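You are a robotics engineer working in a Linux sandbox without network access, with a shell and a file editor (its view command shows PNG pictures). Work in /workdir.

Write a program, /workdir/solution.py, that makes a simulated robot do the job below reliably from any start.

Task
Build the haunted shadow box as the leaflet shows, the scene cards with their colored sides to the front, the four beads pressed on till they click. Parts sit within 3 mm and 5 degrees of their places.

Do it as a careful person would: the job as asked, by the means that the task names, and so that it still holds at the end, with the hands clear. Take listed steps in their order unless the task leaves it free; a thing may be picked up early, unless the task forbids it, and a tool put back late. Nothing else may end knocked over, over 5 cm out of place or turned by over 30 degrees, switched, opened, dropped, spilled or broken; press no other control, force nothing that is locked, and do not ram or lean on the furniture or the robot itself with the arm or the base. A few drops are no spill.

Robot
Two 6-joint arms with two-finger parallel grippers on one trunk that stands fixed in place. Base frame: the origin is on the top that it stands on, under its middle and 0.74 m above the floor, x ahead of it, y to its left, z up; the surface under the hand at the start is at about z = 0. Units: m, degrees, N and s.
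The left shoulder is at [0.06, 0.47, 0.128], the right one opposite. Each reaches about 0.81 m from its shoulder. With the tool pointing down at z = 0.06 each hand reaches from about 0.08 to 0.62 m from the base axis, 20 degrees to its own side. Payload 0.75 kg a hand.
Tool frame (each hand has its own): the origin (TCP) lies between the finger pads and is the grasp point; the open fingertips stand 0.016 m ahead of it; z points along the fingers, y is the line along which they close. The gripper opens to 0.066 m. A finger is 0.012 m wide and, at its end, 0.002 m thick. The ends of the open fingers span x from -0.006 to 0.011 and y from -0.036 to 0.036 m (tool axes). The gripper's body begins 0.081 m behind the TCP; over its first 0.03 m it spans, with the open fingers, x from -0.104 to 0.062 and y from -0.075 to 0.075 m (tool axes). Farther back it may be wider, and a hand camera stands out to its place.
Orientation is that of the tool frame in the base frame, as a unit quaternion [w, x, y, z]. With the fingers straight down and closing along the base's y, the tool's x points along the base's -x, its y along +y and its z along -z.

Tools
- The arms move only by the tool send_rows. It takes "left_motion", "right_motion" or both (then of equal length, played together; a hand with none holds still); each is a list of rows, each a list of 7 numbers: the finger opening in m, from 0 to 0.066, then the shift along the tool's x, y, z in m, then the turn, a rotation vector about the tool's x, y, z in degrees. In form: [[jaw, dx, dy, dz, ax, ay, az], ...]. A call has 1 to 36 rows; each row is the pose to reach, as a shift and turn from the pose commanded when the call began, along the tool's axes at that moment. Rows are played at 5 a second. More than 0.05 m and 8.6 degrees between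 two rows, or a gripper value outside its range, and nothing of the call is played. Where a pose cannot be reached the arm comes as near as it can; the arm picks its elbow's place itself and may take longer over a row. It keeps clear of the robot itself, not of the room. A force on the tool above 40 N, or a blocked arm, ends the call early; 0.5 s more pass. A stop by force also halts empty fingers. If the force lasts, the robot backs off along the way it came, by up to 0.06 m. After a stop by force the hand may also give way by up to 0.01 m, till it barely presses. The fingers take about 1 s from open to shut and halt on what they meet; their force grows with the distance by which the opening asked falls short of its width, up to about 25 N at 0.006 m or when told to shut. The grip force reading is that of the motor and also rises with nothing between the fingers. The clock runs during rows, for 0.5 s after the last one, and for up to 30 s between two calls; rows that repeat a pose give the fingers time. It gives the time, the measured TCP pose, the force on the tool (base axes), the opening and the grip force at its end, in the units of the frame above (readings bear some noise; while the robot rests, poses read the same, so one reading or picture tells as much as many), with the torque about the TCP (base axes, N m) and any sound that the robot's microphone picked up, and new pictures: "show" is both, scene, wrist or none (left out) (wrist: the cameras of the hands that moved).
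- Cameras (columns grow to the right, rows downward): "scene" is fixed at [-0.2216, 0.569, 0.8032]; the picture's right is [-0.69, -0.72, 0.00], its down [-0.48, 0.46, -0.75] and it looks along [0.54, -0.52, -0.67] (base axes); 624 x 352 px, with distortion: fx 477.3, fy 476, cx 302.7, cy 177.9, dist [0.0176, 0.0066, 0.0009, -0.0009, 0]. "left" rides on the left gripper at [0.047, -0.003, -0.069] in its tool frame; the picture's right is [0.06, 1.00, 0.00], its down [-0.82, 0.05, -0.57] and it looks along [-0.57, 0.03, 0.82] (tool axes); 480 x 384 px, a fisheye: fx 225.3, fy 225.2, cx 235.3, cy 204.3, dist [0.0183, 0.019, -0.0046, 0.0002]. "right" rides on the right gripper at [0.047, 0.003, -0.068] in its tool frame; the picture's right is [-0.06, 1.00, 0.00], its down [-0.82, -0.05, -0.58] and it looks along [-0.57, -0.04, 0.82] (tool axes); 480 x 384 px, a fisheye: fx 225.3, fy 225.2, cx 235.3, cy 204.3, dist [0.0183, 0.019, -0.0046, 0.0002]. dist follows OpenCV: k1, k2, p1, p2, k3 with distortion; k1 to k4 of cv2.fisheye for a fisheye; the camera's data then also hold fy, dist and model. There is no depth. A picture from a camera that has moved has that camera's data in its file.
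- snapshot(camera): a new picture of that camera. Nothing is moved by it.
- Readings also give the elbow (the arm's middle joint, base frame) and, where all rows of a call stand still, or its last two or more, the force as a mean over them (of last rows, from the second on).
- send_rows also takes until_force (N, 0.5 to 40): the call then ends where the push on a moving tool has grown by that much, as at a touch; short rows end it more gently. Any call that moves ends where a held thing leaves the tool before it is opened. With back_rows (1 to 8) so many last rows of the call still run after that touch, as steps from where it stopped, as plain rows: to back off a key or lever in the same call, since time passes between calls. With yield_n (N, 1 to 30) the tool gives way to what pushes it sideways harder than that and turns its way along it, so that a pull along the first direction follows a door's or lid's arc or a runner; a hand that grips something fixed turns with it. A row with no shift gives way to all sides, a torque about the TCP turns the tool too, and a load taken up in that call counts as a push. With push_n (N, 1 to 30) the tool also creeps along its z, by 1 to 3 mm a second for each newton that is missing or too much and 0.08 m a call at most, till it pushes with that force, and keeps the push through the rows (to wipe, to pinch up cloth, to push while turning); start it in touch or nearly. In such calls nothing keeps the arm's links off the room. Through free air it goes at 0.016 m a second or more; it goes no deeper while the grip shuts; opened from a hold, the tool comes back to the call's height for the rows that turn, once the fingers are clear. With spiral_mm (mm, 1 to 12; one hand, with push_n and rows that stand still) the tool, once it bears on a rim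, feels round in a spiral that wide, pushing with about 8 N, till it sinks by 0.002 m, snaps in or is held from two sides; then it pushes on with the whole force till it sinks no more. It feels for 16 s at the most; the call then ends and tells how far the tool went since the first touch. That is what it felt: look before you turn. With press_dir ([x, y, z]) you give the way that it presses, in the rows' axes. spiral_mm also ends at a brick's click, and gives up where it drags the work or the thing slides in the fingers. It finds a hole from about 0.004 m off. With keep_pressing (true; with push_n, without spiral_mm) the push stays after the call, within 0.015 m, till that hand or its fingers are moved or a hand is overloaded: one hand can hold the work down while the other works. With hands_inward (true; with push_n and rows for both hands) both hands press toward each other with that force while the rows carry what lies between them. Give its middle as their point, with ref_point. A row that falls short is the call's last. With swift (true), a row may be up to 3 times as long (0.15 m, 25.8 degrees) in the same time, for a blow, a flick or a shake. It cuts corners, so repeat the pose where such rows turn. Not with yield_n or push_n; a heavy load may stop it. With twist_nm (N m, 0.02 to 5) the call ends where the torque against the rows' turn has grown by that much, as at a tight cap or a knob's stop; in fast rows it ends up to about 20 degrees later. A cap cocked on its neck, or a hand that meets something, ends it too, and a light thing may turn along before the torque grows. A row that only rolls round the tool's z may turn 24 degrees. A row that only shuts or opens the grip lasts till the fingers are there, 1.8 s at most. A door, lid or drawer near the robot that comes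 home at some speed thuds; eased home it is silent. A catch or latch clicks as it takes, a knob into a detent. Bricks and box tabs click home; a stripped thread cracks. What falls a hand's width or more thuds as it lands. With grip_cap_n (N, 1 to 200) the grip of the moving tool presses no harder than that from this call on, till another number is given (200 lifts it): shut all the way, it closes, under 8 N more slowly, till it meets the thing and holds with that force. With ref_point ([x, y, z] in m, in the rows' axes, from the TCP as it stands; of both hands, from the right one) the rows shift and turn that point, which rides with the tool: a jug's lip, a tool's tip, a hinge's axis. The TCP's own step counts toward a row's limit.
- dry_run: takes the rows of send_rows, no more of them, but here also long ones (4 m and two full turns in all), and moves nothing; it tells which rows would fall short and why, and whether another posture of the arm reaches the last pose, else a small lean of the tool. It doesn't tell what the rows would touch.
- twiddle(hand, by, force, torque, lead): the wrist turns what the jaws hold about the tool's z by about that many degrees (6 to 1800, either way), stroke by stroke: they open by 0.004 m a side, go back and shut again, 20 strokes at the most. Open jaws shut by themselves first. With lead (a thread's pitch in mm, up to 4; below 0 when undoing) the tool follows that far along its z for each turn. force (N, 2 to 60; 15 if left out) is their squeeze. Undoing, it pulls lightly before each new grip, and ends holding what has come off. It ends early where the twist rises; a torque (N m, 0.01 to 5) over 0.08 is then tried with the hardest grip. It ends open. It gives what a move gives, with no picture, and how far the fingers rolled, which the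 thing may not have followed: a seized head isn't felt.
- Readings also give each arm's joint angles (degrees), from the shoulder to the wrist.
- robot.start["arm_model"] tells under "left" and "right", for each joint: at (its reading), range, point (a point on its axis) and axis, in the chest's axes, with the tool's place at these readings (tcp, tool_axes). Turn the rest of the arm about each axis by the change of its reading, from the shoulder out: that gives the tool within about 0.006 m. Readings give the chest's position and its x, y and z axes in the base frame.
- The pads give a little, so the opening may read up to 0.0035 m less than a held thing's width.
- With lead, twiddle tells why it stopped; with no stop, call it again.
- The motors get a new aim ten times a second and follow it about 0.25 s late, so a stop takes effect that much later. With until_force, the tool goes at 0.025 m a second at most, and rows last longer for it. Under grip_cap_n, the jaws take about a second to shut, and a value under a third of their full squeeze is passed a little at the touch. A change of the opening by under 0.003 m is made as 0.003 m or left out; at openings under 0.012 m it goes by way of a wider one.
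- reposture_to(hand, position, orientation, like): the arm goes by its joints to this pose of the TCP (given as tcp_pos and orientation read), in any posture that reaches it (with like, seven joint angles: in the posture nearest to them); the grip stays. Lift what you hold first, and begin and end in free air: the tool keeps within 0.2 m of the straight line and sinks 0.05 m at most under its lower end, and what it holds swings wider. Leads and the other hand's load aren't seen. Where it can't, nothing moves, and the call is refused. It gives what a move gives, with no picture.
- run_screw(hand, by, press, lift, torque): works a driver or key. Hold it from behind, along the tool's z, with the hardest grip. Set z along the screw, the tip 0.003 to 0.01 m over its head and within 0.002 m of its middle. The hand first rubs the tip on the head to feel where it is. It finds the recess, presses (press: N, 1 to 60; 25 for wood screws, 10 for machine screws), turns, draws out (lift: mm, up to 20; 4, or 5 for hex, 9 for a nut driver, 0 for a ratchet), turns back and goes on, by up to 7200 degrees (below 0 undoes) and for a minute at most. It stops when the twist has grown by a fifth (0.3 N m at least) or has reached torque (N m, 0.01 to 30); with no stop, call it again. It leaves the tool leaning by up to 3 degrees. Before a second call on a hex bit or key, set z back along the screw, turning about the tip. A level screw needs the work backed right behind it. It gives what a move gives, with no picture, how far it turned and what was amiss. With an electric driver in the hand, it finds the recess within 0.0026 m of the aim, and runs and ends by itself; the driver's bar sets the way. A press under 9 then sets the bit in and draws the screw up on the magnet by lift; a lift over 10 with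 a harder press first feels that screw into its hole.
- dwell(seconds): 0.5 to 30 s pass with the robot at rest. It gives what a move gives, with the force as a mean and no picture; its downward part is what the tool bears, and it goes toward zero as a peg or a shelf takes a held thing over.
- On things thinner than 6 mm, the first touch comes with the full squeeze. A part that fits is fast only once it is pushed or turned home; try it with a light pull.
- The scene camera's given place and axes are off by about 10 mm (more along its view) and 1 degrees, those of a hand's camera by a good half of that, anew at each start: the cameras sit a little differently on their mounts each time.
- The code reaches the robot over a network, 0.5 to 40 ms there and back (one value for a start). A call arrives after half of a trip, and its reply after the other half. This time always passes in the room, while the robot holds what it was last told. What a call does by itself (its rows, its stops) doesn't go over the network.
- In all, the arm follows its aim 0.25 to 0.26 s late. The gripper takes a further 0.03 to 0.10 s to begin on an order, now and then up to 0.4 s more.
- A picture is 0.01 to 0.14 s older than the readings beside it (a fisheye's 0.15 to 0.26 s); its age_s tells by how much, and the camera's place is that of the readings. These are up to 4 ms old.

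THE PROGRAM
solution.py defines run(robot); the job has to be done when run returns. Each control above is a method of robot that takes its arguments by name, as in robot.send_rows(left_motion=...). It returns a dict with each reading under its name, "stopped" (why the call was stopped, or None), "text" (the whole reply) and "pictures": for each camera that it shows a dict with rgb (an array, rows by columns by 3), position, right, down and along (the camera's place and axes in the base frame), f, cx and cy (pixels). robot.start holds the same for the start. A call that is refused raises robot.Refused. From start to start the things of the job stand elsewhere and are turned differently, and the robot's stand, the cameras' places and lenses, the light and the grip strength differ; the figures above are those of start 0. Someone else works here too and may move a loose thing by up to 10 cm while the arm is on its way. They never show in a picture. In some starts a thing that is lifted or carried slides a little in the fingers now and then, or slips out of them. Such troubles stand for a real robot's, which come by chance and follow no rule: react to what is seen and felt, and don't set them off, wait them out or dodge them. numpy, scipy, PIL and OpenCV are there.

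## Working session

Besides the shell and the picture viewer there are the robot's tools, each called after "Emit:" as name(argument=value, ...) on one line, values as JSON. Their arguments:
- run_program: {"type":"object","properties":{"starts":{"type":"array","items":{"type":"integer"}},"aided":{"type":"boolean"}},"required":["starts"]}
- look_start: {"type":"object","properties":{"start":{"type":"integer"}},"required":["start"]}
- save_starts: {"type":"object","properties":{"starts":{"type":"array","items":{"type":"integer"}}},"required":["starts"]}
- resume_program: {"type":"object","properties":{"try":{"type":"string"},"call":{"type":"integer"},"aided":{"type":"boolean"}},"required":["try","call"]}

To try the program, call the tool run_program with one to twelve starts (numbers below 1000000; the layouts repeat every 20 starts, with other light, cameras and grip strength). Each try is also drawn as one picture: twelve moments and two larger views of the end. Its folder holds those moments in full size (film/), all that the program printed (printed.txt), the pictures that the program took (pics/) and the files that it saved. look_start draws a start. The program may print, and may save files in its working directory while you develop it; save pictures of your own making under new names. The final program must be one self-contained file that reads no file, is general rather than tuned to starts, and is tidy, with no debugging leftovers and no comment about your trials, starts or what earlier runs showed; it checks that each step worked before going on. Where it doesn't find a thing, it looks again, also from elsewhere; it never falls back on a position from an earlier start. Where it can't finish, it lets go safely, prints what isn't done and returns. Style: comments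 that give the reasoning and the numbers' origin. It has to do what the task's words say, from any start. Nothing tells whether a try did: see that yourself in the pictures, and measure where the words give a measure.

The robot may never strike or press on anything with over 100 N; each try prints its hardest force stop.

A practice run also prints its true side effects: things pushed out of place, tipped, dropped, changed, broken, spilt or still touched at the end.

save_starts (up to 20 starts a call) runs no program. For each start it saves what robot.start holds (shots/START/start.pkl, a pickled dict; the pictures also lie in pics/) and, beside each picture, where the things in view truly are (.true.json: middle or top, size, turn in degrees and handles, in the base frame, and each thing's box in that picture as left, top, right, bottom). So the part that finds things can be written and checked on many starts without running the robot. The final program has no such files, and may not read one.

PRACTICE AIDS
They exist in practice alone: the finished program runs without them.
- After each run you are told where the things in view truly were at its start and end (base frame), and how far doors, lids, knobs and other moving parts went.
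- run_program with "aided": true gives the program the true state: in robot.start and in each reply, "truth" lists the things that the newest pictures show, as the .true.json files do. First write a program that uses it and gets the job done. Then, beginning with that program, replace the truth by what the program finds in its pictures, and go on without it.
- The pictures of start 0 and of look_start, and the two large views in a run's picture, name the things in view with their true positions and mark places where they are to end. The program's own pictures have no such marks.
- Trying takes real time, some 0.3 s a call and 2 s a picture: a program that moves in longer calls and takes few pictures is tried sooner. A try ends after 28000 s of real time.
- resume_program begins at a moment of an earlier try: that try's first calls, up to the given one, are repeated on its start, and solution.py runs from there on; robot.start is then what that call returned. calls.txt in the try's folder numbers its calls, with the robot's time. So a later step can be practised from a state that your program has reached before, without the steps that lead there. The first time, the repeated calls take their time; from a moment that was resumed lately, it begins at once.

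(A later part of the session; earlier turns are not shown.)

Emit:
run_program(starts=[4,5,6,7,8,9,10,11], aided=true)

```text
start 4: the program ran to its end; ended at 1244 s after 724 calls; force stops 0; side effects: none; picture: runs/023_start4/film.png
truly, at the start (base frame, m): shadow box base middle [0.382, -0.024, 0.073], turned -79.0 degrees; grooved wall middle [0.312, 0.343, 0.067], turned -91.0 degrees; grooved wall middle [0.436, 0.341, 0.067], turned -91.0 degrees; white scene card middle [0.42, 0.206, 0.059], turned -91.0 degrees; green scene card middle [0.28, 0.208, 0.059], turned -91.0 degrees; black scene card middle [0.464, 0.205, 0.059], turned -91.0 degrees; purple scene card middle [0.372, 0.207, 0.059], turned -91.0 degrees; blue scene card middle [0.326, 0.208, 0.059], turned -91.0 degrees; battery candle middle [0.409, -0.398, 0.041], turned -86.0 degrees; battery candle middle [0.477, -0.394, 0.041], turned -86.0 degrees; shadow box roof middle [0.426, -0.261, 0.032], turned -86.0 degrees; ghost figure middle [0.332, -0.328, 0.032], turned -86.0 degrees; pumpkin figure middle [0.324, -0.202, 0.03], turned -86.0 degrees; cat figure middle [0.328, -0.265, 0.034], turned -86.0 degrees; bat figure middle [0.337, -0.396, 0.027], turned -86.0 degrees; cap bead middle [0.274, -0.214, 0.028], turned 94.0 degrees
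truly, at the end (base frame, m): shadow box base middle [0.382, -0.024, 0.073], turned -79.0 degrees; grooved wall middle [0.398, -0.102, 0.07], turned 102.0 degrees; grooved wall middle [0.367, 0.055, 0.07], turned -79.0 degrees; white scene card middle [0.344, -0.032, 0.076], turned -79.0 degrees; blue scene card middle [0.422, -0.015, 0.076], turned -79.0 degrees; battery candle middle [0.452, 0.023, 0.03], turned 62.0 degrees; battery candle middle [0.466, -0.04, 0.03], turned 171.0 degrees; shadow box roof middle [0.383, -0.023, 0.146], turned -79.0 degrees; ghost figure middle [0.289, 0.01, 0.035], turned -79.0 degrees; pumpkin figure middle [0.299, -0.04, 0.033], turned -79.0 degrees; cat figure middle [0.309, -0.092, 0.037], turned 101.0 degrees; bat figure middle [0.382, -0.023, 0.166], turned -79.0 degrees; cap bead middle [0.426, 0.067, 0.146], turned 156.0 degrees; cap bead middle [0.457, -0.09, 0.146], turned -140.0 degrees; cap bead middle [0.308, 0.043, 0.146], turned -19.0 degrees; cap bead middle [0.339, -0.114, 0.146], turned -99.0 degrees

start 5: the program ran to its end; ended at 2049 s after 980 calls; force stops 0; side effects: none; picture: runs/023_start5/film.png
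truly, at the start (base frame, m): shadow box base middle [0.293, -0.034, 0.073], turned -89.0 degrees; grooved wall middle [0.261, 0.33, 0.067], turned -90.0 degrees; grooved wall middle [0.385, 0.33, 0.067], turned -90.0 degrees; white scene card middle [0.371, 0.195, 0.059], turned -90.0 degrees; green scene card middle [0.231, 0.195, 0.059], turned -90.0 degrees; black scene card middle [0.415, 0.195, 0.059], turned -90.0 degrees; purple scene card middle [0.323, 0.195, 0.059], turned -90.0 degrees; blue scene card middle [0.277, 0.195, 0.059], turned -90.0 degrees; battery candle middle [0.319, -0.422, 0.041], turned -98.0 degrees; battery candle middle [0.387, -0.432, 0.041], turned -98.0 degrees; shadow box roof middle [0.365, -0.291, 0.032], turned -98.0 degrees; ghost figure middle [0.259, -0.338, 0.032], turned -98.0 degrees; pumpkin figure middle [0.278, -0.213, 0.03], turned -98.0 degrees; cat figure middle [0.268, -0.275, 0.034], turned -98.0 degrees; bat figure middle [0.249, -0.405, 0.027], turned -98.0 degrees; cap bead middle [0.226, -0.214, 0.028], turned 82.0 degrees
truly, at the end (base frame, m): shadow box base middle [0.293, -0.034, 0.073], turned -89.0 degrees; grooved wall middle [0.294, -0.114, 0.07], turned 91.0 degrees; grooved wall middle [0.292, 0.046, 0.07], turned -89.0 degrees; white scene card middle [0.254, -0.035, 0.076], turned -89.0 degrees; green scene card middle [0.274, -0.035, 0.076], turned -89.0 degrees; black scene card middle [0.293, -0.034, 0.076], turned -89.0 degrees; blue scene card middle [0.333, -0.034, 0.076], turned -89.0 degrees; battery candle middle [0.372, -0.002, 0.03], turned 170.0 degrees; battery candle middle [0.373, -0.064, 0.03], turned -59.0 degrees; shadow box roof middle [0.292, -0.034, 0.146], turned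 -89.0 degrees; ghost figure middle [0.207, 0.016, 0.035], turned -90.0 degrees; pumpkin figure middle [0.208, -0.035, 0.033], turned 91.0 degrees; cat figure middle [0.209, -0.087, 0.037], turned 91.0 degrees; bat figure middle [0.319, -0.037, 0.15], turned -89.0 degrees; cap bead middle [0.352, 0.047, 0.146], turned -30.0 degrees; cap bead middle [0.354, -0.113, 0.146], turned -65.0 degrees

start 6: the program ran to its end; ended at 1546 s after 812 calls; force stops 0; side effects: none; picture: runs/023_start6/film.png
truly, at the start (base frame, m): shadow box base middle [0.296, -0.038, 0.073], turned -94.0 degrees; grooved wall middle [0.277, 0.334, 0.067], turned -96.0 degrees; grooved wall middle [0.4, 0.321, 0.067], turned -96.0 degrees; white scene card middle [0.371, 0.188, 0.059], turned -96.0 degrees; green scene card middle [0.232, 0.203, 0.059], turned -96.0 degrees; black scene card middle [0.415, 0.183, 0.059], turned -96.0 degrees; purple scene card middle [0.324, 0.193, 0.059], turned -96.0 degrees; blue scene card middle [0.278, 0.198, 0.059], turned -96.0 degrees; battery candle middle [0.356, -0.4, 0.041], turned -89.0 degrees; battery candle middle [0.424, -0.399, 0.041], turned -89.0 degrees; shadow box roof middle [0.38, -0.263, 0.032], turned -89.0 degrees; ghost figure middle [0.283, -0.327, 0.032], turned -89.0 degrees; pumpkin figure middle [0.28, -0.2, 0.03], turned -89.0 degrees; cat figure middle [0.282, -0.263, 0.034], turned -89.0 degrees; bat figure middle [0.284, -0.394, 0.027], turned -89.0 degrees; cap bead middle [0.23, -0.21, 0.028], turned 91.0 degrees
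truly, at the end (base frame, m): shadow box base middle [0.296, -0.038, 0.073], turned -94.0 degrees; grooved wall middle [0.291, -0.118, 0.07], turned 86.0 degrees; grooved wall middle [0.302, 0.042, 0.07], turned -94.0 degrees; white scene card middle [0.256, -0.035, 0.076], turned -94.0 degrees; green scene card middle [0.277, -0.037, 0.076], turned -94.0 degrees; black scene card middle [0.297, -0.037, 0.076], turned -94.0 degrees; shadow box roof middle [0.296, -0.038, 0.146], turned -94.0 degrees; ghost figure middle [0.215, 0.02, 0.035], turned 87.0 degrees; pumpkin figure middle [0.211, -0.032, 0.033], turned 86.0 degrees; cat figure middle [0.208, -0.084, 0.037], turned -95.0 degrees; bat figure middle [0.296, -0.038, 0.166], turned -94.0 degrees; cap bead middle [0.362, 0.038, 0.146], turned -14.0 degrees; cap bead middle [0.35, -0.122, 0.146], turned -33.0 degrees; cap bead middle [0.242, 0.046, 0.146], turned 6.0 degrees; cap bead middle [0.23, -0.113, 0.146], turned -74.0 degrees; trimmings rack middle [0.329, -0.298, 0.01], turned -89.0 degrees

start 7: the program ran to its end; ended at 1708 s after 884 calls; force stops 1, the hardest at 42 N; side effects: none; picture: runs/023_start7/film.png
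truly, at the start (base frame, m): shadow box base middle [0.289, -0.033, 0.073], turned -87.0 degrees; grooved wall middle [0.276, 0.337, 0.067], turned -97.0 degrees; grooved wall middle [0.399, 0.323, 0.067], turned -97.0 degrees; white scene card middle [0.37, 0.19, 0.059], turned -97.0 degrees; green scene card middle [0.231, 0.206, 0.059], turned -97.0 degrees; black scene card middle [0.414, 0.185, 0.059], turned -97.0 degrees; purple scene card middle [0.322, 0.196, 0.059], turned -97.0 degrees; blue scene card middle [0.277, 0.201, 0.059], turned -97.0 degrees; battery candle middle [0.351, -0.407, 0.041], turned -87.0 degrees; battery candle middle [0.419, -0.403, 0.041], turned -87.0 degrees; shadow box roof middle [0.369, -0.27, 0.032], turned -87.0 degrees; ghost figure middle [0.274, -0.337, 0.032], turned -87.0 degrees; pumpkin figure middle [0.267, -0.211, 0.03], turned -87.0 degrees; cat figure middle [0.271, -0.274, 0.034], turned -87.0 degrees; bat figure middle [0.279, -0.404, 0.027], turned -87.0 degrees; cap bead middle [0.216, -0.223, 0.028], turned 93.0 degrees
truly, at the end (base frame, m): shadow box base middle [0.294, -0.03, 0.073], turned -84.0 degrees; grooved wall middle [0.302, -0.109, 0.07], turned 96.0 degrees; grooved wall middle [0.286, 0.05, 0.07], turned -84.0 degrees; purple scene card middle [0.314, -0.027, 0.076], turned -84.0 degrees; blue scene card middle [0.333, -0.025, 0.076], turned -84.0 degrees; battery candle middle [0.37, 0.011, 0.03], turned -137.0 degrees; battery candle middle [0.376, -0.053, 0.03], turned -54.0 degrees; shadow box roof middle [0.293, -0.031, 0.146], turned -84.0 degrees; pumpkin figure middle [0.209, -0.038, 0.033], turned -84.0 degrees; bat figure middle [0.294, -0.031, 0.166], turned 96.0 degrees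; cap bead middle [0.346, 0.056, 0.146], turned -166.0 degrees; cap bead middle [0.361, -0.104, 0.146], turned -124.0 degrees; cap bead middle [0.242, -0.115, 0.146], turned -65.0 degrees; shadow box leaflet middle [0.605, -0.009, 0.133], turned -94.0 degrees; trimmings rack middle [0.32, -0.307, 0.01], turned -87.0 degrees; scene rack middle [0.327, 0.235, 0.01], turned -97.0 degrees

start 8: the program ran to its end; ended at 1499 s after 822 calls; force stops 0; side effects: none; picture: runs/023_start8/film.png
truly, at the start (base frame, m): shadow box base middle [0.329, -0.036, 0.073], turned -84.0 degrees; grooved wall middle [0.261, 0.33, 0.067], turned -90.0 degrees; grooved wall middle [0.385, 0.33, 0.067], turned -90.0 degrees; white scene card middle [0.371, 0.195, 0.059], turned -90.0 degrees; green scene card middle [0.231, 0.195, 0.059], turned -90.0 degrees; black scene card middle [0.415, 0.195, 0.059], turned -90.0 degrees; purple scene card middle [0.323, 0.195, 0.059], turned -90.0 degrees; blue scene card middle [0.277, 0.195, 0.059], turned -90.0 degrees; battery candle middle [0.333, -0.413, 0.041], turned -94.0 degrees; battery candle middle [0.401, -0.418, 0.041], turned -94.0 degrees; shadow box roof middle [0.369, -0.279, 0.032], turned -94.0 degrees; ghost figure middle [0.267, -0.333, 0.032], turned -94.0 degrees; pumpkin figure middle [0.276, -0.207, 0.03], turned -94.0 degrees; cat figure middle [0.271, -0.27, 0.034], turned -94.0 degrees; bat figure middle [0.262, -0.401, 0.027], turned -94.0 degrees; cap bead middle [0.224, -0.213, 0.028], turned 86.0 degrees
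truly, at the end (base frame, m): shadow box base middle [0.329, -0.036, 0.073], turned -84.0 degrees; grooved wall middle [0.337, -0.116, 0.07], turned 96.0 degrees; grooved wall middle [0.32, 0.044, 0.07], turned -84.0 degrees; white scene card middle [0.289, -0.04, 0.076], turned -84.0 degrees; green scene card middle [0.309, -0.038, 0.076], turned -84.0 degrees; black scene card middle [0.329, -0.036, 0.076], turned -84.0 degrees; blue scene card middle [0.369, -0.032, 0.076], turned -84.0 degrees; battery candle middle [0.404, 0.004, 0.03], turned -175.0 degrees; battery candle middle [0.41, -0.059, 0.03], turned -53.0 degrees; shadow box roof middle [0.329, -0.036, 0.146], turned -84.0 degrees; ghost figure middle [0.239, 0.006, 0.035], turned -84.0 degrees; pumpkin figure middle [0.245, -0.045, 0.033], turned 96.0 degrees; cat figure middle [0.25, -0.097, 0.037], turned -85.0 degrees; bat figure middle [0.329, -0.036, 0.166], turned 96.0 degrees; cap bead middle [0.38, 0.05, 0.146], turned -164.0 degrees; cap bead middle [0.397, -0.109, 0.146], turned -124.0 degrees

start 9: the program ran to its end; ended at 1443 s after 791 calls; force stops 0; side effects: none; picture: runs/023_start9/film.png
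truly, at the start (base frame, m): shadow box base middle [0.353, -0.037, 0.073], turned -90.0 degrees; grooved wall middle [0.268, 0.34, 0.067], turned -93.0 degrees; grooved wall middle [0.392, 0.333, 0.067], turned -93.0 degrees; white scene card middle [0.371, 0.199, 0.059], turned -93.0 degrees; green scene card middle [0.231, 0.206, 0.059], turned -93.0 degrees; black scene card middle [0.415, 0.197, 0.059], turned -93.0 degrees; purple scene card middle [0.323, 0.201, 0.059], turned -93.0 degrees; blue scene card middle [0.277, 0.204, 0.059], turned -93.0 degrees; battery candle middle [0.34, -0.42, 0.041], turned -96.0 degrees; battery candle middle [0.408, -0.426, 0.041], turned -96.0 degrees; shadow box roof middle [0.379, -0.287, 0.032], turned -96.0 degrees; ghost figure middle [0.276, -0.338, 0.032], turned -96.0 degrees; pumpkin figure middle [0.288, -0.213, 0.03], turned -96.0 degrees; cat figure middle [0.282, -0.275, 0.034], turned -96.0 degrees; bat figure middle [0.269, -0.406, 0.027], turned -96.0 degrees; cap bead middle [0.236, -0.217, 0.028], turned 84.0 degrees
truly, at the end (base frame, m): shadow box base middle [0.353, -0.037, 0.073], turned -90.0 degrees; grooved wall middle [0.353, -0.117, 0.07], turned 90.0 degrees; grooved wall middle [0.353, 0.043, 0.07], turned -90.0 degrees; white scene card middle [0.313, -0.036, 0.076], turned -90.0 degrees; green scene card middle [0.333, -0.037, 0.076], turned -90.0 degrees; black scene card middle [0.353, -0.037, 0.076], turned -90.0 degrees; purple scene card middle [0.373, -0.037, 0.076], turned -90.0 degrees; shadow box roof middle [0.352, -0.037, 0.146], turned -90.0 degrees; ghost figure middle [0.268, 0.015, 0.035], turned 90.0 degrees; pumpkin figure middle [0.268, -0.037, 0.033], turned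 -90.0 degrees; cat figure middle [0.268, -0.089, 0.037], turned 91.0 degrees; bat figure middle [0.352, -0.038, 0.166], turned -90.0 degrees; cap bead middle [0.413, 0.043, 0.146], turned -170.0 degrees; cap bead middle [0.413, -0.117, 0.146], turned -130.0 degrees; cap bead middle [0.293, 0.043, 0.146], turned -71.0 degrees; cap bead middle [0.293, -0.117, 0.146], turned -12.0 degrees

start 10: the program ran to its end; ended at 1602 s after 824 calls; force stops 0; side effects: none; picture: runs/023_start10/film.png
truly, at the start (base frame, m): shadow box base middle [0.332, -0.036, 0.073], turned -79.0 degrees; grooved wall middle [0.262, 0.343, 0.067], turned -92.0 degrees; grooved wall middle [0.386, 0.339, 0.067], turned -92.0 degrees; white scene card middle [0.368, 0.204, 0.059], turned -92.0 degrees; green scene card middle [0.228, 0.209, 0.059], turned -92.0 degrees; black scene card middle [0.412, 0.203, 0.059], turned -92.0 degrees; purple scene card middle [0.32, 0.206, 0.059], turned -92.0 degrees; blue scene card middle [0.274, 0.207, 0.059], turned -92.0 degrees; battery candle middle [0.355, -0.427, 0.041], turned -88.0 degrees; battery candle middle [0.423, -0.424, 0.041], turned -88.0 degrees; shadow box roof middle [0.376, -0.29, 0.032], turned -88.0 degrees; ghost figure middle [0.28, -0.354, 0.032], turned -88.0 degrees; pumpkin figure middle [0.276, -0.228, 0.03], turned -88.0 degrees; cat figure middle [0.278, -0.291, 0.034], turned -88.0 degrees; bat figure middle [0.283, -0.422, 0.027], turned -88.0 degrees; cap bead middle [0.225, -0.239, 0.028], turned 92.0 degrees
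truly, at the end (base frame, m): shadow box base middle [0.332, -0.036, 0.073], turned -79.0 degrees; grooved wall middle [0.348, -0.115, 0.07], turned 101.0 degrees; grooved wall middle [0.316, 0.042, 0.07], turned -79.0 degrees; white scene card middle [0.293, -0.043, 0.076], turned -79.0 degrees; green scene card middle [0.313, -0.041, 0.076], turned -79.0 degrees; blue scene card middle [0.371, -0.028, 0.076], turned -79.0 degrees; battery candle middle [0.404, 0.009, 0.03], turned 80.0 degrees; battery candle middle [0.415, -0.052, 0.03], turned -49.0 degrees; shadow box roof middle [0.331, -0.037, 0.146], turned -79.0 degrees; ghost figure middle [0.259, -0.182, 0.013], turned -161.0 degrees; pumpkin figure middle [0.249, -0.053, 0.033], turned 101.0 degrees; cat figure middle [0.259, -0.104, 0.037], turned -79.0 degrees; bat figure middle [0.331, -0.037, 0.166], turned -79.0 degrees; cap bead middle [0.375, 0.054, 0.146], turned -179.0 degrees; cap bead middle [0.406, -0.103, 0.146], turned -18.0 degrees; cap bead middle [0.258, 0.03, 0.146], turned -80.0 degrees

start 11: the program ran to its end; ended at 1498 s after 763 calls; force stops 1, the hardest at 46 N; side effects: none; picture: runs/023_start11/film.png
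truly, at the start (base frame, m): shadow box base middle [0.315, -0.038, 0.073], turned -81.0 degrees; grooved wall middle [0.271, 0.334, 0.067], turned -96.0 degrees; grooved wall middle [0.394, 0.322, 0.067], turned -96.0 degrees; white scene card middle [0.367, 0.189, 0.059], turned -96.0 degrees; green scene card middle [0.228, 0.203, 0.059], turned -96.0 degrees; black scene card middle [0.411, 0.185, 0.059], turned -96.0 degrees; purple scene card middle [0.32, 0.194, 0.059], turned -96.0 degrees; blue scene card middle [0.274, 0.198, 0.059], turned -96.0 degrees; battery candle middle [0.333, -0.43, 0.041], turned -99.0 degrees; battery candle middle [0.4, -0.441, 0.041], turned -99.0 degrees; shadow box roof middle [0.379, -0.3, 0.032], turned -99.0 degrees; ghost figure middle [0.273, -0.345, 0.032], turned -99.0 degrees; pumpkin figure middle [0.293, -0.22, 0.03], turned -99.0 degrees; cat figure middle [0.283, -0.283, 0.034], turned -99.0 degrees; bat figure middle [0.263, -0.412, 0.027], turned -99.0 degrees; cap bead middle [0.241, -0.221, 0.028], turned 81.0 degrees
truly, at the end (base frame, m): shadow box base middle [0.32, -0.095, 0.073], turned -65.0 degrees; grooved wall middle [0.353, -0.168, 0.07], turned 115.0 degrees; grooved wall middle [0.287, -0.022, 0.07], turned -65.0 degrees; white scene card middle [0.283, -0.112, 0.076], turned -65.0 degrees; purple scene card middle [0.338, -0.086, 0.076], turned -65.0 degrees; blue scene card middle [0.356, -0.077, 0.076], turned -65.0 degrees; battery candle middle [0.406, -0.09, 0.03], turned -17.0 degrees; shadow box roof middle [0.32, -0.095, 0.146], turned -65.0 degrees; ghost figure middle [0.221, -0.084, 0.035], turned -65.0 degrees; pumpkin figure middle [0.243, -0.131, 0.033], turned 115.0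 degrees; cat figure middle [0.275, -0.083, 0.139], turned -24.0 degrees; bat figure middle [0.32, -0.095, 0.166], turned 114.0 degrees; cap bead middle [0.341, 0.002, 0.146], turned -165.0 degrees; cap bead middle [0.408, -0.143, 0.146], turned -46.0 degrees; cap bead middle [0.232, -0.048, 0.146], turned -2.0 degrees; cap bead middle [0.299, -0.193, 0.146], turned -106.0 degrees
```

```bash
cd /workdir && cat > dev/sum2.sh <<'EOF'
# drop-recovery summary: sum2.sh RUN [starts]
for d in /workdir/runs/$1_start${2:-*}; do echo "== $(basename $d)"; grep -v "^  \[\|^      \|^grip\|^hover\|^probe\|^seen\|^end\|^press\|^checkpoint\|^rocked\|^slid\|^=====\|dropped it\|^STEP pick [a-z ]*\[[0-9]*\] pic [0-9]*  $\|heard.*snap" $d/dbg.txt | sed 's/array//g; s/ figure//; s/  */ /g; s/\. / /g; s/\.\]/]/g; s/\.,/,/g; s/STEP //' | awk '/^DROP/{on=1} on{print}' | sed 's/\]), (\[[0-9, ]*\]), /] /' | cut -c1-${3:-125}; done
EOF
sh dev/sum2.sh 023 "[4-7]"
```

```text
== 023_start4
DROP ghost row 2 of 15
find ghost [537] pic 150 
dbg [ 322 -184 27] 0.8 [ 4 10 2 27] [ 332 -199 21] [ 1 0.01 -0 ]
pick ghost [550] pic 156 [('ghost', ([ 328, -204, 21] -146.0)] [ 332 -199 21]
hand_over right [558] pic 157 
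DROP cat row 5 of 12
find cat [620] pic 170 
dbg [ 314 -224 27] 0.76 [ 5 2 24 10] [ 309 -250 21] [-1 -0.01 0 ]
pick cat [633] pic 176 [('cat', ([ 306, -254, 21] -8.0)] [ 309 -250 21]
DROP bat row 14 of 19
find bat [680] pic 187 
dbg [378 -72 145] 0.59 [15 16 2 3] [377 -85 159] [-0 -0 1]
pick bat [695] pic 192 [('battery candle', ([452, 23, 30] 62.0), ('bat', ([376, -90, 158]), ([58, 4, 42]), -76.0)] [377 -85 1
The shadow box is built.
calls 724 pics 201 time 1243.9 cpu 141.366658668
== 023_start5
DROP pumpkin row 14 of 18
find pumpkin [506] pic 151 
dbg [218 -64 30] 0.77 [ 8 12 6 5] [220 -62 24] [ 1 -0.02 0 ]
pick pumpkin [519] pic 157 [('pumpkin', ([227, -59, 24] -93.0)] [220 -62 24]
hand_over right [526] pic 158 
hand_over right [571] pic 171 
DROP ghost row 19 of 32
find ghost [574] pic 171 
dbg [170 -96 8] 0.71 [ 7 2 3 64] [187 -81 24] [-1 0.02 0.01]
pick ghost [588] pic 176 [('ghost', ([194, -79, 24] 151.0)] [187 -81 24]
drag ghost [588] pic 176 
dbg drag [-60 0 0] right [192.25 -72.05 44.61] [ 0.41 0 -0.91]
find ghost [593] pic 176 
dbg [170 -96 8] 0.65 [13 21 17 5] [184 -80 24] [-1 0.01 0.01]
pick ghost [605] pic 182 [('ghost', ([191, -78, 24] 152.0)] [184 -80 24]
drag ghost [605] pic 182 
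dbg drag [-60 0 0] right [189.03 -71.07 44.53] [ 0.41 0 -0.91]
find ghost [610] pic 182 
dbg [170 -96 8] 0.76 [43 3 26 4] [183 -80 24] [-1 0.02 0 ]
pick ghost [622] pic 188 [('ghost', ([189, -77, 24] 152.0)] [183 -80 24]
drag ghost [622] pic 188 
dbg drag [-57.96 15.53 0 ] right [187.71 -70.35 44.2 ] [ 0.39 0.11 -0.91]
find ghost [627] pic 188 
dbg [170 -96 8] 0.7 [42 30 23 36] [171 -75 17] [ 0.8 -0.53 -0.27]
pick ghost [639] pic 194 [('ghost', ([178, -73, 16] 146.0)] [171 -75 17]
drag ghost [639] pic 194 
dbg drag [-48.3 12.94 0 ] right [174.84 -65.88 40.53] [ 0.39 0.11 -0.91]
find ghost [644] pic 194 
dbg [162 -96 8] 0.49 [3 2 7 9] [165 -75 16] [ 0.78 -0.58 -0.25]
pick ghost [656] pic 200 [('ghost', ([173, -72, 14] 147.0)] [165 -75 16]
drag ghost [656] pic 200 
dbg drag [-38.64 10.35 0 ] right [168.9 -65.21 39.27] [ 0.39 0.11 -0.91]
find ghost [663] pic 200 
dbg [170 -88 8] 0.61 [ 84 119 35 10] [165 -74 15] [-0.85 0.47 -0.22]
pick ghost [675] pic 206 [('ghost', ([172, -72, 14] 147.0)] [165 -74 15]
hand_over right [683] pic 207 
DROP cat row 12 of 17
find cat [732] pic 220 
dbg [ 146 -136 8] 0.74 [11 28 29 7] [ 159 -135 14] [-0.91 -0.01 -0.41]
pick cat [745] pic 226 [('cat', ([ 166, -132, 14] -89.0)] [ 159 -135 14]
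[775] send_rows: None | right hand out of reach, approached as far as the arm can: row 3 (row 3: the arm would meet the robot
cat: the right arm fell short of a pose
DROP bat row 16 of 18
find bat [786] pic 234 
dbg [314 -72 145] 0.65 [110 43 2 10] [310 -40 152] [ 0.8 -0.01 -0.6 ]
pick bat [801] pic 239 [('battery candle', ([372, -2, 30] 170.0), ('battery candle', ([373, -64, 30]), ([36, 36, 44]), -59.0)
drag bat [801] pic 239 
dbg drag [40 0 0] right [305.86 -41.92 173.75] [ 0 0.14 -0.99]
find bat [806] pic 239 
dbg [322 -40 145] 0.5 [ 2 10 3 6] [310 -40 151] [-0.81 0.01 -0.59]
pick bat [818] pic 245 [('battery candle', ([372, -2, 30] 170.0), ('battery candle', ([373, -64, 30]), ([36, 36, 44]), -59.0)
drag bat [818] pic 245 
dbg drag [40 0 0] right [306.25 -41.86 173.42] [ 0 0.14 -0.99]
find bat [824] pic 245 
dbg [322 -40 145] 0.61 [11 2 7 6] [311 -40 151] [-0.81 0.01 -0.59]
pick bat [836] pic 251 [('battery candle', ([372, -2, 30] 170.0), ('battery candle', ([373, -64, 30]), ([36, 36, 44]), -59.0)
drag bat [836] pic 251 
dbg drag [40 0 0] right [306.49 -42 173.28] [ 0 0.14 -0.99]
find bat [842] pic 251 
dbg [322 -40 145] 0.59 [10 3 2 11] [311 -40 152] [-0.81 0.01 -0.58]
pick bat [854] pic 257 [('battery candle', ([372, -2, 30] 170.0), ('battery candle', ([373, -64, 30]), ([36, 36, 44]), -59.0)
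drag bat [854] pic 257 
dbg drag [40 0 0] right [306.47 -35.17 174.48] [ 0 0.14 -0.99]
find bat [859] pic 257 
dbg [314 -64 145] 0.6 [ 5 2 8 21] [311 -40 151] [ 0.82 -0.01 -0.57]
pick bat [871] pic 263 [('battery candle', ([372, -2, 30] 170.0), ('battery candle', ([373, -64, 30]), ([36, 36, 44]), -59.0)
drag bat [871] pic 263 
dbg drag [40 0 0] right [305.4 -40.03 172.88] [ 0.13 0.04 -0.99]
find bat [876] pic 263 
dbg [322 -40 145] 0.62 [10 30 4 5] [311 -40 151] [ 0.83 0 -0.56]
pick bat [888] pic 269 [('battery candle', ([372, -2, 30] 170.0), ('battery candle', ([373, -64, 30]), ([36, 36, 44]), -59.0)
drag bat [888] pic 269 
dbg drag [40 0 0] right [306.69 -34.72 174.05] [ 0 0.14 -0.99]
find bat [893] pic 269 
dbg [314 -64 145] 0.63 [ 2 9 5 15] [311 -40 151] [-0.83 0.01 -0.56]
pick bat [905] pic 275 [('battery candle', ([372, -2, 30] 170.0), ('battery candle', ([373, -64, 30]), ([36, 36, 44]), -59.0)
drag bat [905] pic 275 
dbg drag [40 0 0] right [305.61 -40.14 172.67] [ 0.13 0.04 -0.99]
find bat [910] pic 275 
dbg [322 -40 145] 0.62 [ 2 5 6 52] [311 -40 151] [-0.83 -0.01 -0.56]
pick bat [922] pic 281 [('battery candle', ([372, -2, 30] 170.0), ('battery candle', ([373, -64, 30]), ([36, 36, 44]), -59.0)
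drag bat [922] pic 281 
dbg drag [40 0 0] right [308.37 -34.8 173.64] [ 0.04 0.13 -0.99]
find bat [928] pic 281 
dbg [314 -64 145] 0.62 [ 5 4 20 3] [311 -40 151] [ 0.83 0 -0.56]
pick bat [940] pic 287 [('battery candle', ([372, -2, 30] 170.0), ('battery candle', ([373, -64, 30]), ([36, 36, 44]), -59.0)
drag bat [940] pic 287 
dbg drag [40 0 0] right [305.72 -40.18 172.88] [ 0.13 0.04 -0.99]
find bat [945] pic 287 
dbg [322 -32 145] 0.67 [ 6 78 23 12] [312 -39 151] [-0.83 -0.01 -0.55]
pick bat [957] pic 293 [('battery candle', ([372, -2, 30] 170.0), ('battery candle', ([373, -64, 30]), ([36, 36, 44]), -59.0)
drag bat [957] pic 293 
dbg drag [40 0 0] right [306.4 -39.84 172.54] [ 0.13 0.04 -0.99]
find bat [962] pic 293 
dbg [322 -40 145] 0.7 [23 10 4 5] [312 -39 150] [-0.84 0 -0.54]
pick bat [974] pic 299 [('battery candle', ([372, -2, 30] 170.0), ('battery candle', ([373, -64, 30]), ([36, 36, 44]), -59.0)
drag bat [974] pic 299 
dbg drag [40 0 0] right [309.52 -34.46 173.1 ] [ 0.04 0.13 -0.99]
FAILED bat: given up
Not done: bat
calls 980 pics 299 time 2049.1 cpu 424.12725981
== 023_start6
DROP pumpkin row 14 of 36
find pumpkin [497] pic 150 
dbg [90 -8 8] 0.9 [79 73 28 21] [88 -0 2] [ 1 -0 0.01]
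pick pumpkin [510] pic 156 [('pumpkin', ([95, 1, 2] 36.0)] [88 -0 2]
drag pumpkin [510] pic 156 
dbg drag [20 0 0] right [83.26 6.3 21.92] [-0.41 0 -0.91]
find pumpkin [515] pic 156 
dbg [106 0 8] 0.93 [57 10 7 34] [100 2 2] [-1 -0.01 -0.01]
pick pumpkin [529] pic 162 [('pumpkin', ([108, 2, 2] 36.0)] [100 2 2]
drag pumpkin [529] pic 162 
dbg drag [10 0 0] left [98.29 10.97 20.14] [-0.19 -0.19 -0.96]
find pumpkin [536] pic 162 
dbg [106 0 8] 0.92 [93 48 23 82] [106 -0 2] [-1 -0.01 -0 ]
pick pumpkin [548] pic 168 [('pumpkin', ([113, 1, 2] 35.0)] [106 -0 2]
drag pumpkin [548] pic 168 
dbg drag [10 0 0] left [99.32 4.56 21.68] [-0.19 -0.19 -0.96]
find pumpkin [553] pic 168 
dbg [114 -8 8] 0.92 [61 24 77 13] [108 -2 2] [ 1 -0.01 0.01]
pick pumpkin [568] pic 174 [('pumpkin', ([116, -1, 2] 34.0)] [108 -2 2]
drag pumpkin [568] pic 174 
dbg drag [10 0 0] right [102.3 6.51 22.17] [-0.19 0.19 -0.96]
find pumpkin [574] pic 174 
dbg [114 0 8] 0.88 [ 3 16 64 28] [113 0 2] [-1 -0 -0.01]
pick pumpkin [589] pic 180 [('pumpkin', ([120, 2, 2] 35.0)] [113 0 2]
hand_over right [599] pic 181 
hand_over left [608] pic 183 
hand_over right [653] pic 196 
hand_over left [666] pic 198 
DROP ghost row 4 of 22
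find ghost [670] pic 198 
dbg [282 16 145] 0.82 [ 4 11 5 2] [263 22 139] [-1 -0 -0]
pick ghost [683] pic 204 [('ghost', ([271, 24, 139] 57.0)] [263 22 139]
hand_over left [691] pic 205 
ghost: the ghost has slid in the fingers
hand_over left [698] pic 207 
DROP bat row 7 of 19
find bat [769] pic 229 
dbg [ 330 -232 27] 0.74 [ 68 101 96 6] [ 331 -219 41] [-0 -0.83 0.56]
pick bat [783] pic 234 [('battery candle', ([377, -11, 30] -137.0), ('battery candle', ([371, -75, 30]), ([36, 36, 44]), -57.
The shadow box is built.
calls 812 pics 243 time 1545.7 cpu 256.135906242
== 023_start7
DROP ghost row 12 of 21
find ghost [538] pic 165 
dbg [250 32 145] 0.76 [10 4 2 11] [230 16 140] [1 0.01 0.01]
pick ghost [550] pic 170 [('ghost', ([230, 16, 139] 148.0)] [230 16 140]
hand_over right [560] pic 171 
ghost: the ghost has slid in the fingers
hand_over right [565] pic 173 
DROP cat row 13 of 17
find cat [612] pic 186 
dbg [ 218 -152 8] 0.77 [36 5 53 32] [ 223 -169 16] [ 0.88 -0.1 0.47]
pick cat [625] pic 192 [('cat', ([ 221, -171, 16] -31.0)] [ 223 -169 16]
[633] send_rows: stopped in row 7 (right hand): the held thing left the tool; the commanded pose is now the measured one | ri
cat: the right arm stopped in row 7 (right hand): the held thing left the tool; the commanded pose is now the measured one
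find cat [634] pic 193 
dbg [ 226 -160 8] 0.76 [ 8 4 5 38] [ 229 -163 14] [-0.92 0.2 0.34]
pick cat [647] pic 199 [('cat', ([ 227, -164, 13] -29.0)] [ 229 -163 14]
[657] send_rows: stopped in row 8 (right hand): the held thing left the tool; the commanded pose is now the measured one | ri
cat: the right arm stopped in row 8 (right hand): the held thing left the tool; the commanded pose is now the measured one
find cat [659] pic 200 
dbg [ 354 -144 8] 0.85 [34 28 4 5] [ 342 -149 2] [-1 0.01 -0 ]
pick cat [671] pic 205 [('cat', ([ 341, -152, 2] -62.0)] [ 342 -149 2]
drag cat [671] pic 205 
dbg drag [10 0 0] right [ 331.58 -158.9 20.23] [ 0 0.28 -0.96]
find cat [676] pic 205 
dbg [ 370 -144 8] 0.75 [ 8 3 2 20] [ 350 -146 3] [ 0.99 -0.1 0.03]
pick cat [688] pic 211 [('cat', ([ 348, -149, 2] -66.0)] [ 350 -146 3]
drag cat [688] pic 211 
dbg drag [ 9.66 -2.59 0 ] right [ 341.53 -154.19 21.19] [-0.19 0.19 -0.96]
find cat [693] pic 211 
dbg [ 370 -144 8] 0.81 [ 4 111 2 107] [ 356 -147 3] [1 0.04 0.05]
pick cat [705] pic 217 [('cat', ([ 354, -149, 2] -66.0)] [ 356 -147 3]
drag cat [705] pic 217 
dbg drag [ 9.66 -2.59 0 ] right [ 347.4 -154.29 20.96] [-0.19 0.19 -0.96]
find cat [710] pic 217 
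dbg [ 370 -144 8] 0.75 [57 5 10 60] [ 362 -145 5] [ 0.99 -0.1 0.03]
pick cat [722] pic 223 [('cat', ([ 361, -148, 2] -67.0)] [ 362 -145 5]
drag cat [722] pic 223 
dbg drag [ 9.66 -2.59 0 ] right [ 351.43 -156.22 22.33] [ 0 0.41 -0.91]
find cat [727] pic 223 
dbg [ 378 -144 8] 0.75 [10 2 5 32] [ 368 -146 2] [-1 0.01 0 ]
pick cat [739] pic 229 [('cat', ([ 367, -149, 2] -67.0)] [ 368 -146 2]
drag cat [739] pic 229 
dbg drag [-9.66 -2.59 0 ] right [ 360.44 -152.76 20.21] [-0.24 0.14 -0.96]
find cat [745] pic 229 
dbg [ 370 -144 8] 0.79 [14 55 13 12] [ 364 -147 3] [1 0.06 0.03]
pick cat [757] pic 235 [('cat', ([ 362, -150, 2] -67.0)] [ 364 -147 3]
drag cat [757] pic 235 
dbg drag [-9.66 -2.59 0 ] right [ 355.9 -153.96 20.94] [-0.24 0.14 -0.96]
find cat [763] pic 235 
dbg [ 378 -144 8] 0.81 [21 8 99 2] [ 361 -148 3] [ 1 0.04 -0.01]
pick cat [775] pic 241 [('cat', ([ 359, -151, 2] -67.0)] [ 361 -148 3]
drag cat [775] pic 241 
dbg drag [10 0 0] right [ 349.59 -157.15 20.95] [ 0 0.28 -0.96]
find cat [782] pic 241 
dbg [ 378 -144 8] 0.83 [ 4 15 16 5] [ 367 -146 3] [ 1 -0 -0]
pick cat [794] pic 247 [('cat', ([ 366, -148, 2] -67.0)] [ 367 -146 3]
drag cat [794] pic 247 
dbg drag [ 9.66 -2.59 0 ] right [ 359.6 -152.52 20.88] [-0.24 0.14 -0.96]
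find cat [799] pic 247 
dbg [ 378 -144 8] 0.84 [ 2 75 5 6] [ 372 -146 2] [-1 -0.01 0 ]
FAILED cat: given up
DROP bat row 7 of 18
find bat [821] pic 254 
dbg [ 370 -288 27] 0.77 [ 3 4 14 39] [ 369 -282 21] [ 1 -0.01 -0.01]
pick bat [834] pic 260 [('battery candle', ([370, 11, 30] -137.0), ('battery candle', ([376, -53, 30]), ([36, 36, 44]), -54.0
hand_over right [842] pic 261 
bat: the base has moved
Not done: cat
calls 884 pics 273 time 1708.1 cpu 320.487722645
```

```bash
cd /workdir && sh dev/sum2.sh 023 "[89]" 110 | grep -v "^dbg \[\|^find\|^drag"; sh dev/sum2.sh 023 "1[01]" 110 | grep -v "^dbg \[\|^find\|^drag"; grep -n -B12 -A6 "passed its limit" runs/023_start7/dbg.txt | cut -c1-200 | head -30
```

```text
== 023_start8
DROP pumpkin row 6 of 16
pick pumpkin [491] pic 143 [('pumpkin', ([ 158, -226, 2] -40.0)] [ 151 -224 2]
hand_over right [499] pic 144 
hand_over left [514] pic 146 
hand_over right [557] pic 159 
DROP ghost row 19 of 23
pick ghost [575] pic 164 [('ghost', ([264, -29, 139] -156.0)] [259 -28 139]
hand_over right [588] pic 165 
DROP cat row 6 of 14
pick cat [654] pic 187 [('cat', ([ 275, -250, 32] 72.0)] [ 268 -249 32]
hand_over right [663] pic 188 
hand_over right [733] pic 205 
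hand_over left [746] pic 207 
DROP bat row 2 of 31
pick bat [764] pic 213 [('bat', ([297, 31, 139] -136.0)] [292 32 139]
bat: the fingers missed the bat
pick bat [776] pic 214 [('bat', ([299, 34, 139] -137.0)] [292 33 140]
hand_over right [783] pic 215 
bat: the bat has slid in the fingers
hand_over right [789] pic 217 
The shadow box is built.
calls 822 pics 227 time 1498.9 cpu 198.442259479
== 023_start9
DROP pumpkin row 2 of 17
pick pumpkin [486] pic 147 [('pumpkin', ([ 289, -207, 35] -96.0)] [ 291 -210 34]
hand_over right [493] pic 148 
hand_over left [507] pic 150 
hand_over right [550] pic 163 
hand_over left [559] pic 165 
DROP ghost row 12 of 22
pick ghost [577] pic 171 [('ghost', ([224, -59, 2] -169.0)] [225 -63 2]
dbg drag [-34.64 20 0 ] right [226.06 -73.8 20.89] [ 0.12 0.07 -0.99]
pick ghost [594] pic 177 [('ghost', ([204, -45, 2] -170.0)] [206 -48 2]
ghost: the fingers missed the ghost
pick ghost [602] pic 178 [('ghost', ([204, -44, 2] -169.0)] [206 -48 2]
hand_over right [609] pic 179 
ghost: the ghost has slid in the fingers
hand_over right [614] pic 181 
hand_over left [623] pic 183 
DROP cat row 9 of 14
pick cat [689] pic 202 [('cat', ([ 216, -123, 2] -87.0)] [ 217 -126 2]
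DROP bat row 10 of 18
pick bat [743] pic 219 [('battery candle', ([433, -70, 30] 22.0), ('bat', ([ 350, -207, 21]), ([58, 4, 42]), -
bat: the fingers missed the bat
pick bat [752] pic 220 [('battery candle', ([433, -70, 30] 22.0), ('bat', ([ 350, -207, 21]), ([58, 4, 42]), -
hand_over right [759] pic 221 
The shadow box is built.
calls 791 pics 231 time 1442.5 cpu 203.17075759
== 023_start10
DROP pumpkin row 5 of 17
pick pumpkin [490] pic 150 [('pumpkin', ([ 283, -215, 21] -68.0)] [ 280 -215 21]
hand_over right [498] pic 151 
hand_over left [510] pic 153 
hand_over right [550] pic 166 
DROP ghost row 10 of 28
pick ghost [568] pic 172 [('ghost', ([ 268, -186, 14] -161.0)] [ 266 -185 14]
dbg drag [77.27 20.71 0 ] right [ 262.03 -182.89 27.41] [ 0 0.41 -0.91]
pick ghost [586] pic 178 [('ghost', ([ 268, -186, 14] -161.0)] [ 266 -185 15]
dbg drag [67.61 18.12 0 ] right [ 261.98 -182.83 27.63] [ 0 0.41 -0.91]
pick ghost [603] pic 184 [('ghost', ([ 268, -186, 14] -161.0)] [ 266 -185 15]
dbg drag [67.61 18.12 0 ] right [ 261.95 -182.84 27.58] [ 0 0.41 -0.91]
pick ghost [620] pic 190 [('ghost', ([ 269, -186, 14] -161.0)] [ 266 -185 14]
dbg drag [67.61 18.12 0 ] right [ 262.65 -182.7 27.47] [ 0 0.41 -0.91]
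pick ghost [637] pic 196 [('ghost', ([ 269, -186, 14] -161.0)] [ 266 -185 15]
dbg drag [-96.59 25.88 0 ] right [ 263.81 -180.33 28.27] [-0.07 0.27 -0.96]
pick ghost [656] pic 202 [('ghost', ([ 265, -183, 13] -165.0)] [ 261 -182 13]
ghost: the fingers missed the ghost
pick ghost [665] pic 203 [('ghost', ([ 263, -183, 13] -163.0)] [ 261 -182 13]
ghost: the fingers missed the ghost
pick ghost [673] pic 204 [('ghost', ([ 263, -182, 13] -164.0)] [ 261 -182 12]
ghost: the fingers missed the ghost
pick ghost [681] pic 205 [('ghost', ([ 261, -183, 13] -162.0)] [ 260 -182 12]
ghost: the fingers missed the ghost
FAILED ghost: given up
DROP cat row 6 of 12
pick cat [713] pic 213 [('cat', ([ 277, -177, 16] -172.0)] [ 276 -177 16]
DROP bat row 2 of 20
pick bat [771] pic 229 [('battery candle', ([404, 9, 30] 80.0), ('battery candle', ([415, -52, 30]), ([36, 36,
hand_over right [778] pic 230 
hand_over left [792] pic 232 
Not done: ghost
calls 824 pics 242 time 1601.9 cpu 279.28908864
== 023_start11
DROP pumpkin row 12 of 20
pick pumpkin [470] pic 145 [('pumpkin', ([194, -87, 2] -157.0)] [190 -88 2]
dbg drag [-38.64 10.35 0 ] right [191.19 -95.25 20.74] [ 0.14 -0 -0.99]
pick pumpkin [487] pic 151 [('pumpkin', ([164, -77, 2] -158.0)] [160 -78 2]
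hand_over right [494] pic 152 
hand_over right [538] pic 165 
DROP ghost row 3 of 25
pick ghost [554] pic 170 [('ghost', ([ 319, -342, 21] -99.0)] [ 316 -342 21]
hand_over right [561] pic 171 
[587] send_rows: stopped in row 10 (left hand): the force on the tool passed its limit at 46 N (the readings a
ghost: the left arm stopped in row 10 (left hand): the force on the tool passed its limit at 46 N (the reading
ghost: the base has moved
examine left [600] pic 180 
set_down left [604] pic 182 
pick ghost [608] pic 182 [('ghost', ([137, 116, 27] 92.0)] [130 119 29]
hand_over right [615] pic 183 
hand_over left [624] pic 185 
cat: the tray has moved
hand_over right [674] pic 200 
DROP cat row 17 of 28
pick cat [689] pic 205 [('cat', ([274, -84, 139] -24.0)] [ 213 -138 13]
dbg drag [-43.3 -25 0 ] right [ 204.31 -126.99 40.09] [ 0.28 -0 -0.96]
pick cat [713] pic 214 [('cat', ([274, -84, 139] -24.0)] [266 -87 29]
cat: there is no way to take the cat
pick cat [713] pic 214 [('cat', ([274, -84, 139] -24.0)] [266 -87 29]
cat: there is no way to take the cat
pick cat [713] pic 214 [('cat', ([274, -84, 139] -24.0)] [266 -87 29]
cat: there is no way to take the cat
pick cat [713] pic 214 [('cat', ([274, -84, 139] -24.0)] [266 -87 29]
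cat: there is no way to take the cat
FAILED cat: given up
DROP bat row 13 of 19
pick bat [735] pic 220 [('battery candle', ([379, -32, 30] -167.0), ('battery candle', ([406, -90, 30]), ([36,
Not done: cat
calls 763 pics 229 time 1497.7 cpu 287.663710062
74-  [38] t=59.6 right rows 12 at [ 352.2 -419.9   82.4] err [-0.09 -0.31 -0.1 ] rot 0.17 F [1.7 0.1 2. ] jaw 66.0 
75-  [39] fit pics [17] base:0.88/152 rack:1.00/4 wall:0.25/40 wall:0.35/81 blue card:1.00/8 purple card:0.82/45 black card:0.29/17 tray:0.94/49 roof:0.87/156 bead:1.00/18 bead:0.93/27 bead:0.96/26 be
76-  [40] t=64.7 right rows 20 at [ 340.9 -368.7   80.8] err [-0.06 -0.44 -1.16] rot 0.19 F [-1.5 -2.3  0.9] jaw 66.0 
77-  [41] fit pics [18] tray:0.96/23 candle:0.88/34 roof:0.71/59 ghost:0.79/29 cat:1.00/6 bat:0.95/44
78-dbg [ 322. -400.   27.] 0.81 [111 108   6 110] [ 326. -398.   23.] [-0.03 -0.02 -1.  ]
79-STEP pick candle [41] pic 19 [('battery candle', array([ 322., -399.,   41.]), array([36., 36., 44.]), -87.0), ('battery candle', array([ 419., -403.,   41.]), array([36., 36., 44.]), -87.0)] [ 326
80-STEP drag candle [41] pic 19  
81-dbg drag [ 21.21 -21.21   0.  ] right [ 329.03 -397.7    61.23] [ 0.  0. -1.]
82-  [42] t=72.3 right rows 9 at [ 330.3 -398.   101.6] err [ 1.26 -0.38  0.25] rot 0.32 F [0.7 0.7 1.4] jaw 0.0 
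83-  [43] t=74.4 right rows 7 at [ 333.4 -397.    80.2] err [ 4.39  0.73 13.93] rot 1.69 F [-5.7 -1.9 33.3] jaw 0.0 
84-  [44] t=75.6 right rows 2 at [ 334.2 -396.9   80.2] err [ 5.2   0.8  13.97] rot 1.94 F [-6.7 -2.8 33.6] jaw 0.0 
85-  [45] t=76.7 right rows 2 at [ 335.  -396.7   80. ] err [ 5.98  1.05 13.81] rot 2.28 F [-5.9 -2.  33.5] jaw 0.0 
86:[46] send_rows: stopped in row 8 (right hand): the force on the tool passed its limit at 42 N (the readings are from after the stop); the commanded pose is now the measured one | right joints allow
87:candle: the right arm stopped in row 8 (right hand): the force on the tool passed its limit at 42 N (the readings are from after the stop); the commanded pose is now the measured one
88-  [47] t=80.4 right rows 4 at [ 331.2 -397.3  104.7] err [2.12 0.38 3.46] rot 0.57 F [-0.5  0.  -3.3] jaw 0.0 contact
89-STEP find candle [47] pic 19  
90-  [49] t=83.7 right rows 8 at [ 237.7 -457.1  233.5] err [-2.24  0.28 -4.61] rot 0.8 F [ 1.3  0.8 -0.5] jaw 65.6 
91-  [50] fit pics [19] base:0.97/269 rack:0.79/24 wall:1.00/4 purple card:1.00/3 black card:0.97/40 white card:0.50/4 tray:1.00/14 candle:0.86/35 roof:0.92/161 bead:0.96/28 bead:0.93/30 bead:0.94/32 
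92-       palm [ 0.57 -0.11  0.04  0.11 -0.22  0.01] +- [2.27 1.99 0.84 0.06 0.1  0.22]
93-  [51] t=86.5 right rows 8 at [ 334.3 -379.7  259.6] err [-0.37 -1.08 -1.19] rot 0.05 F [-3.5 -2.3 -2.3] jaw 65.6 
```

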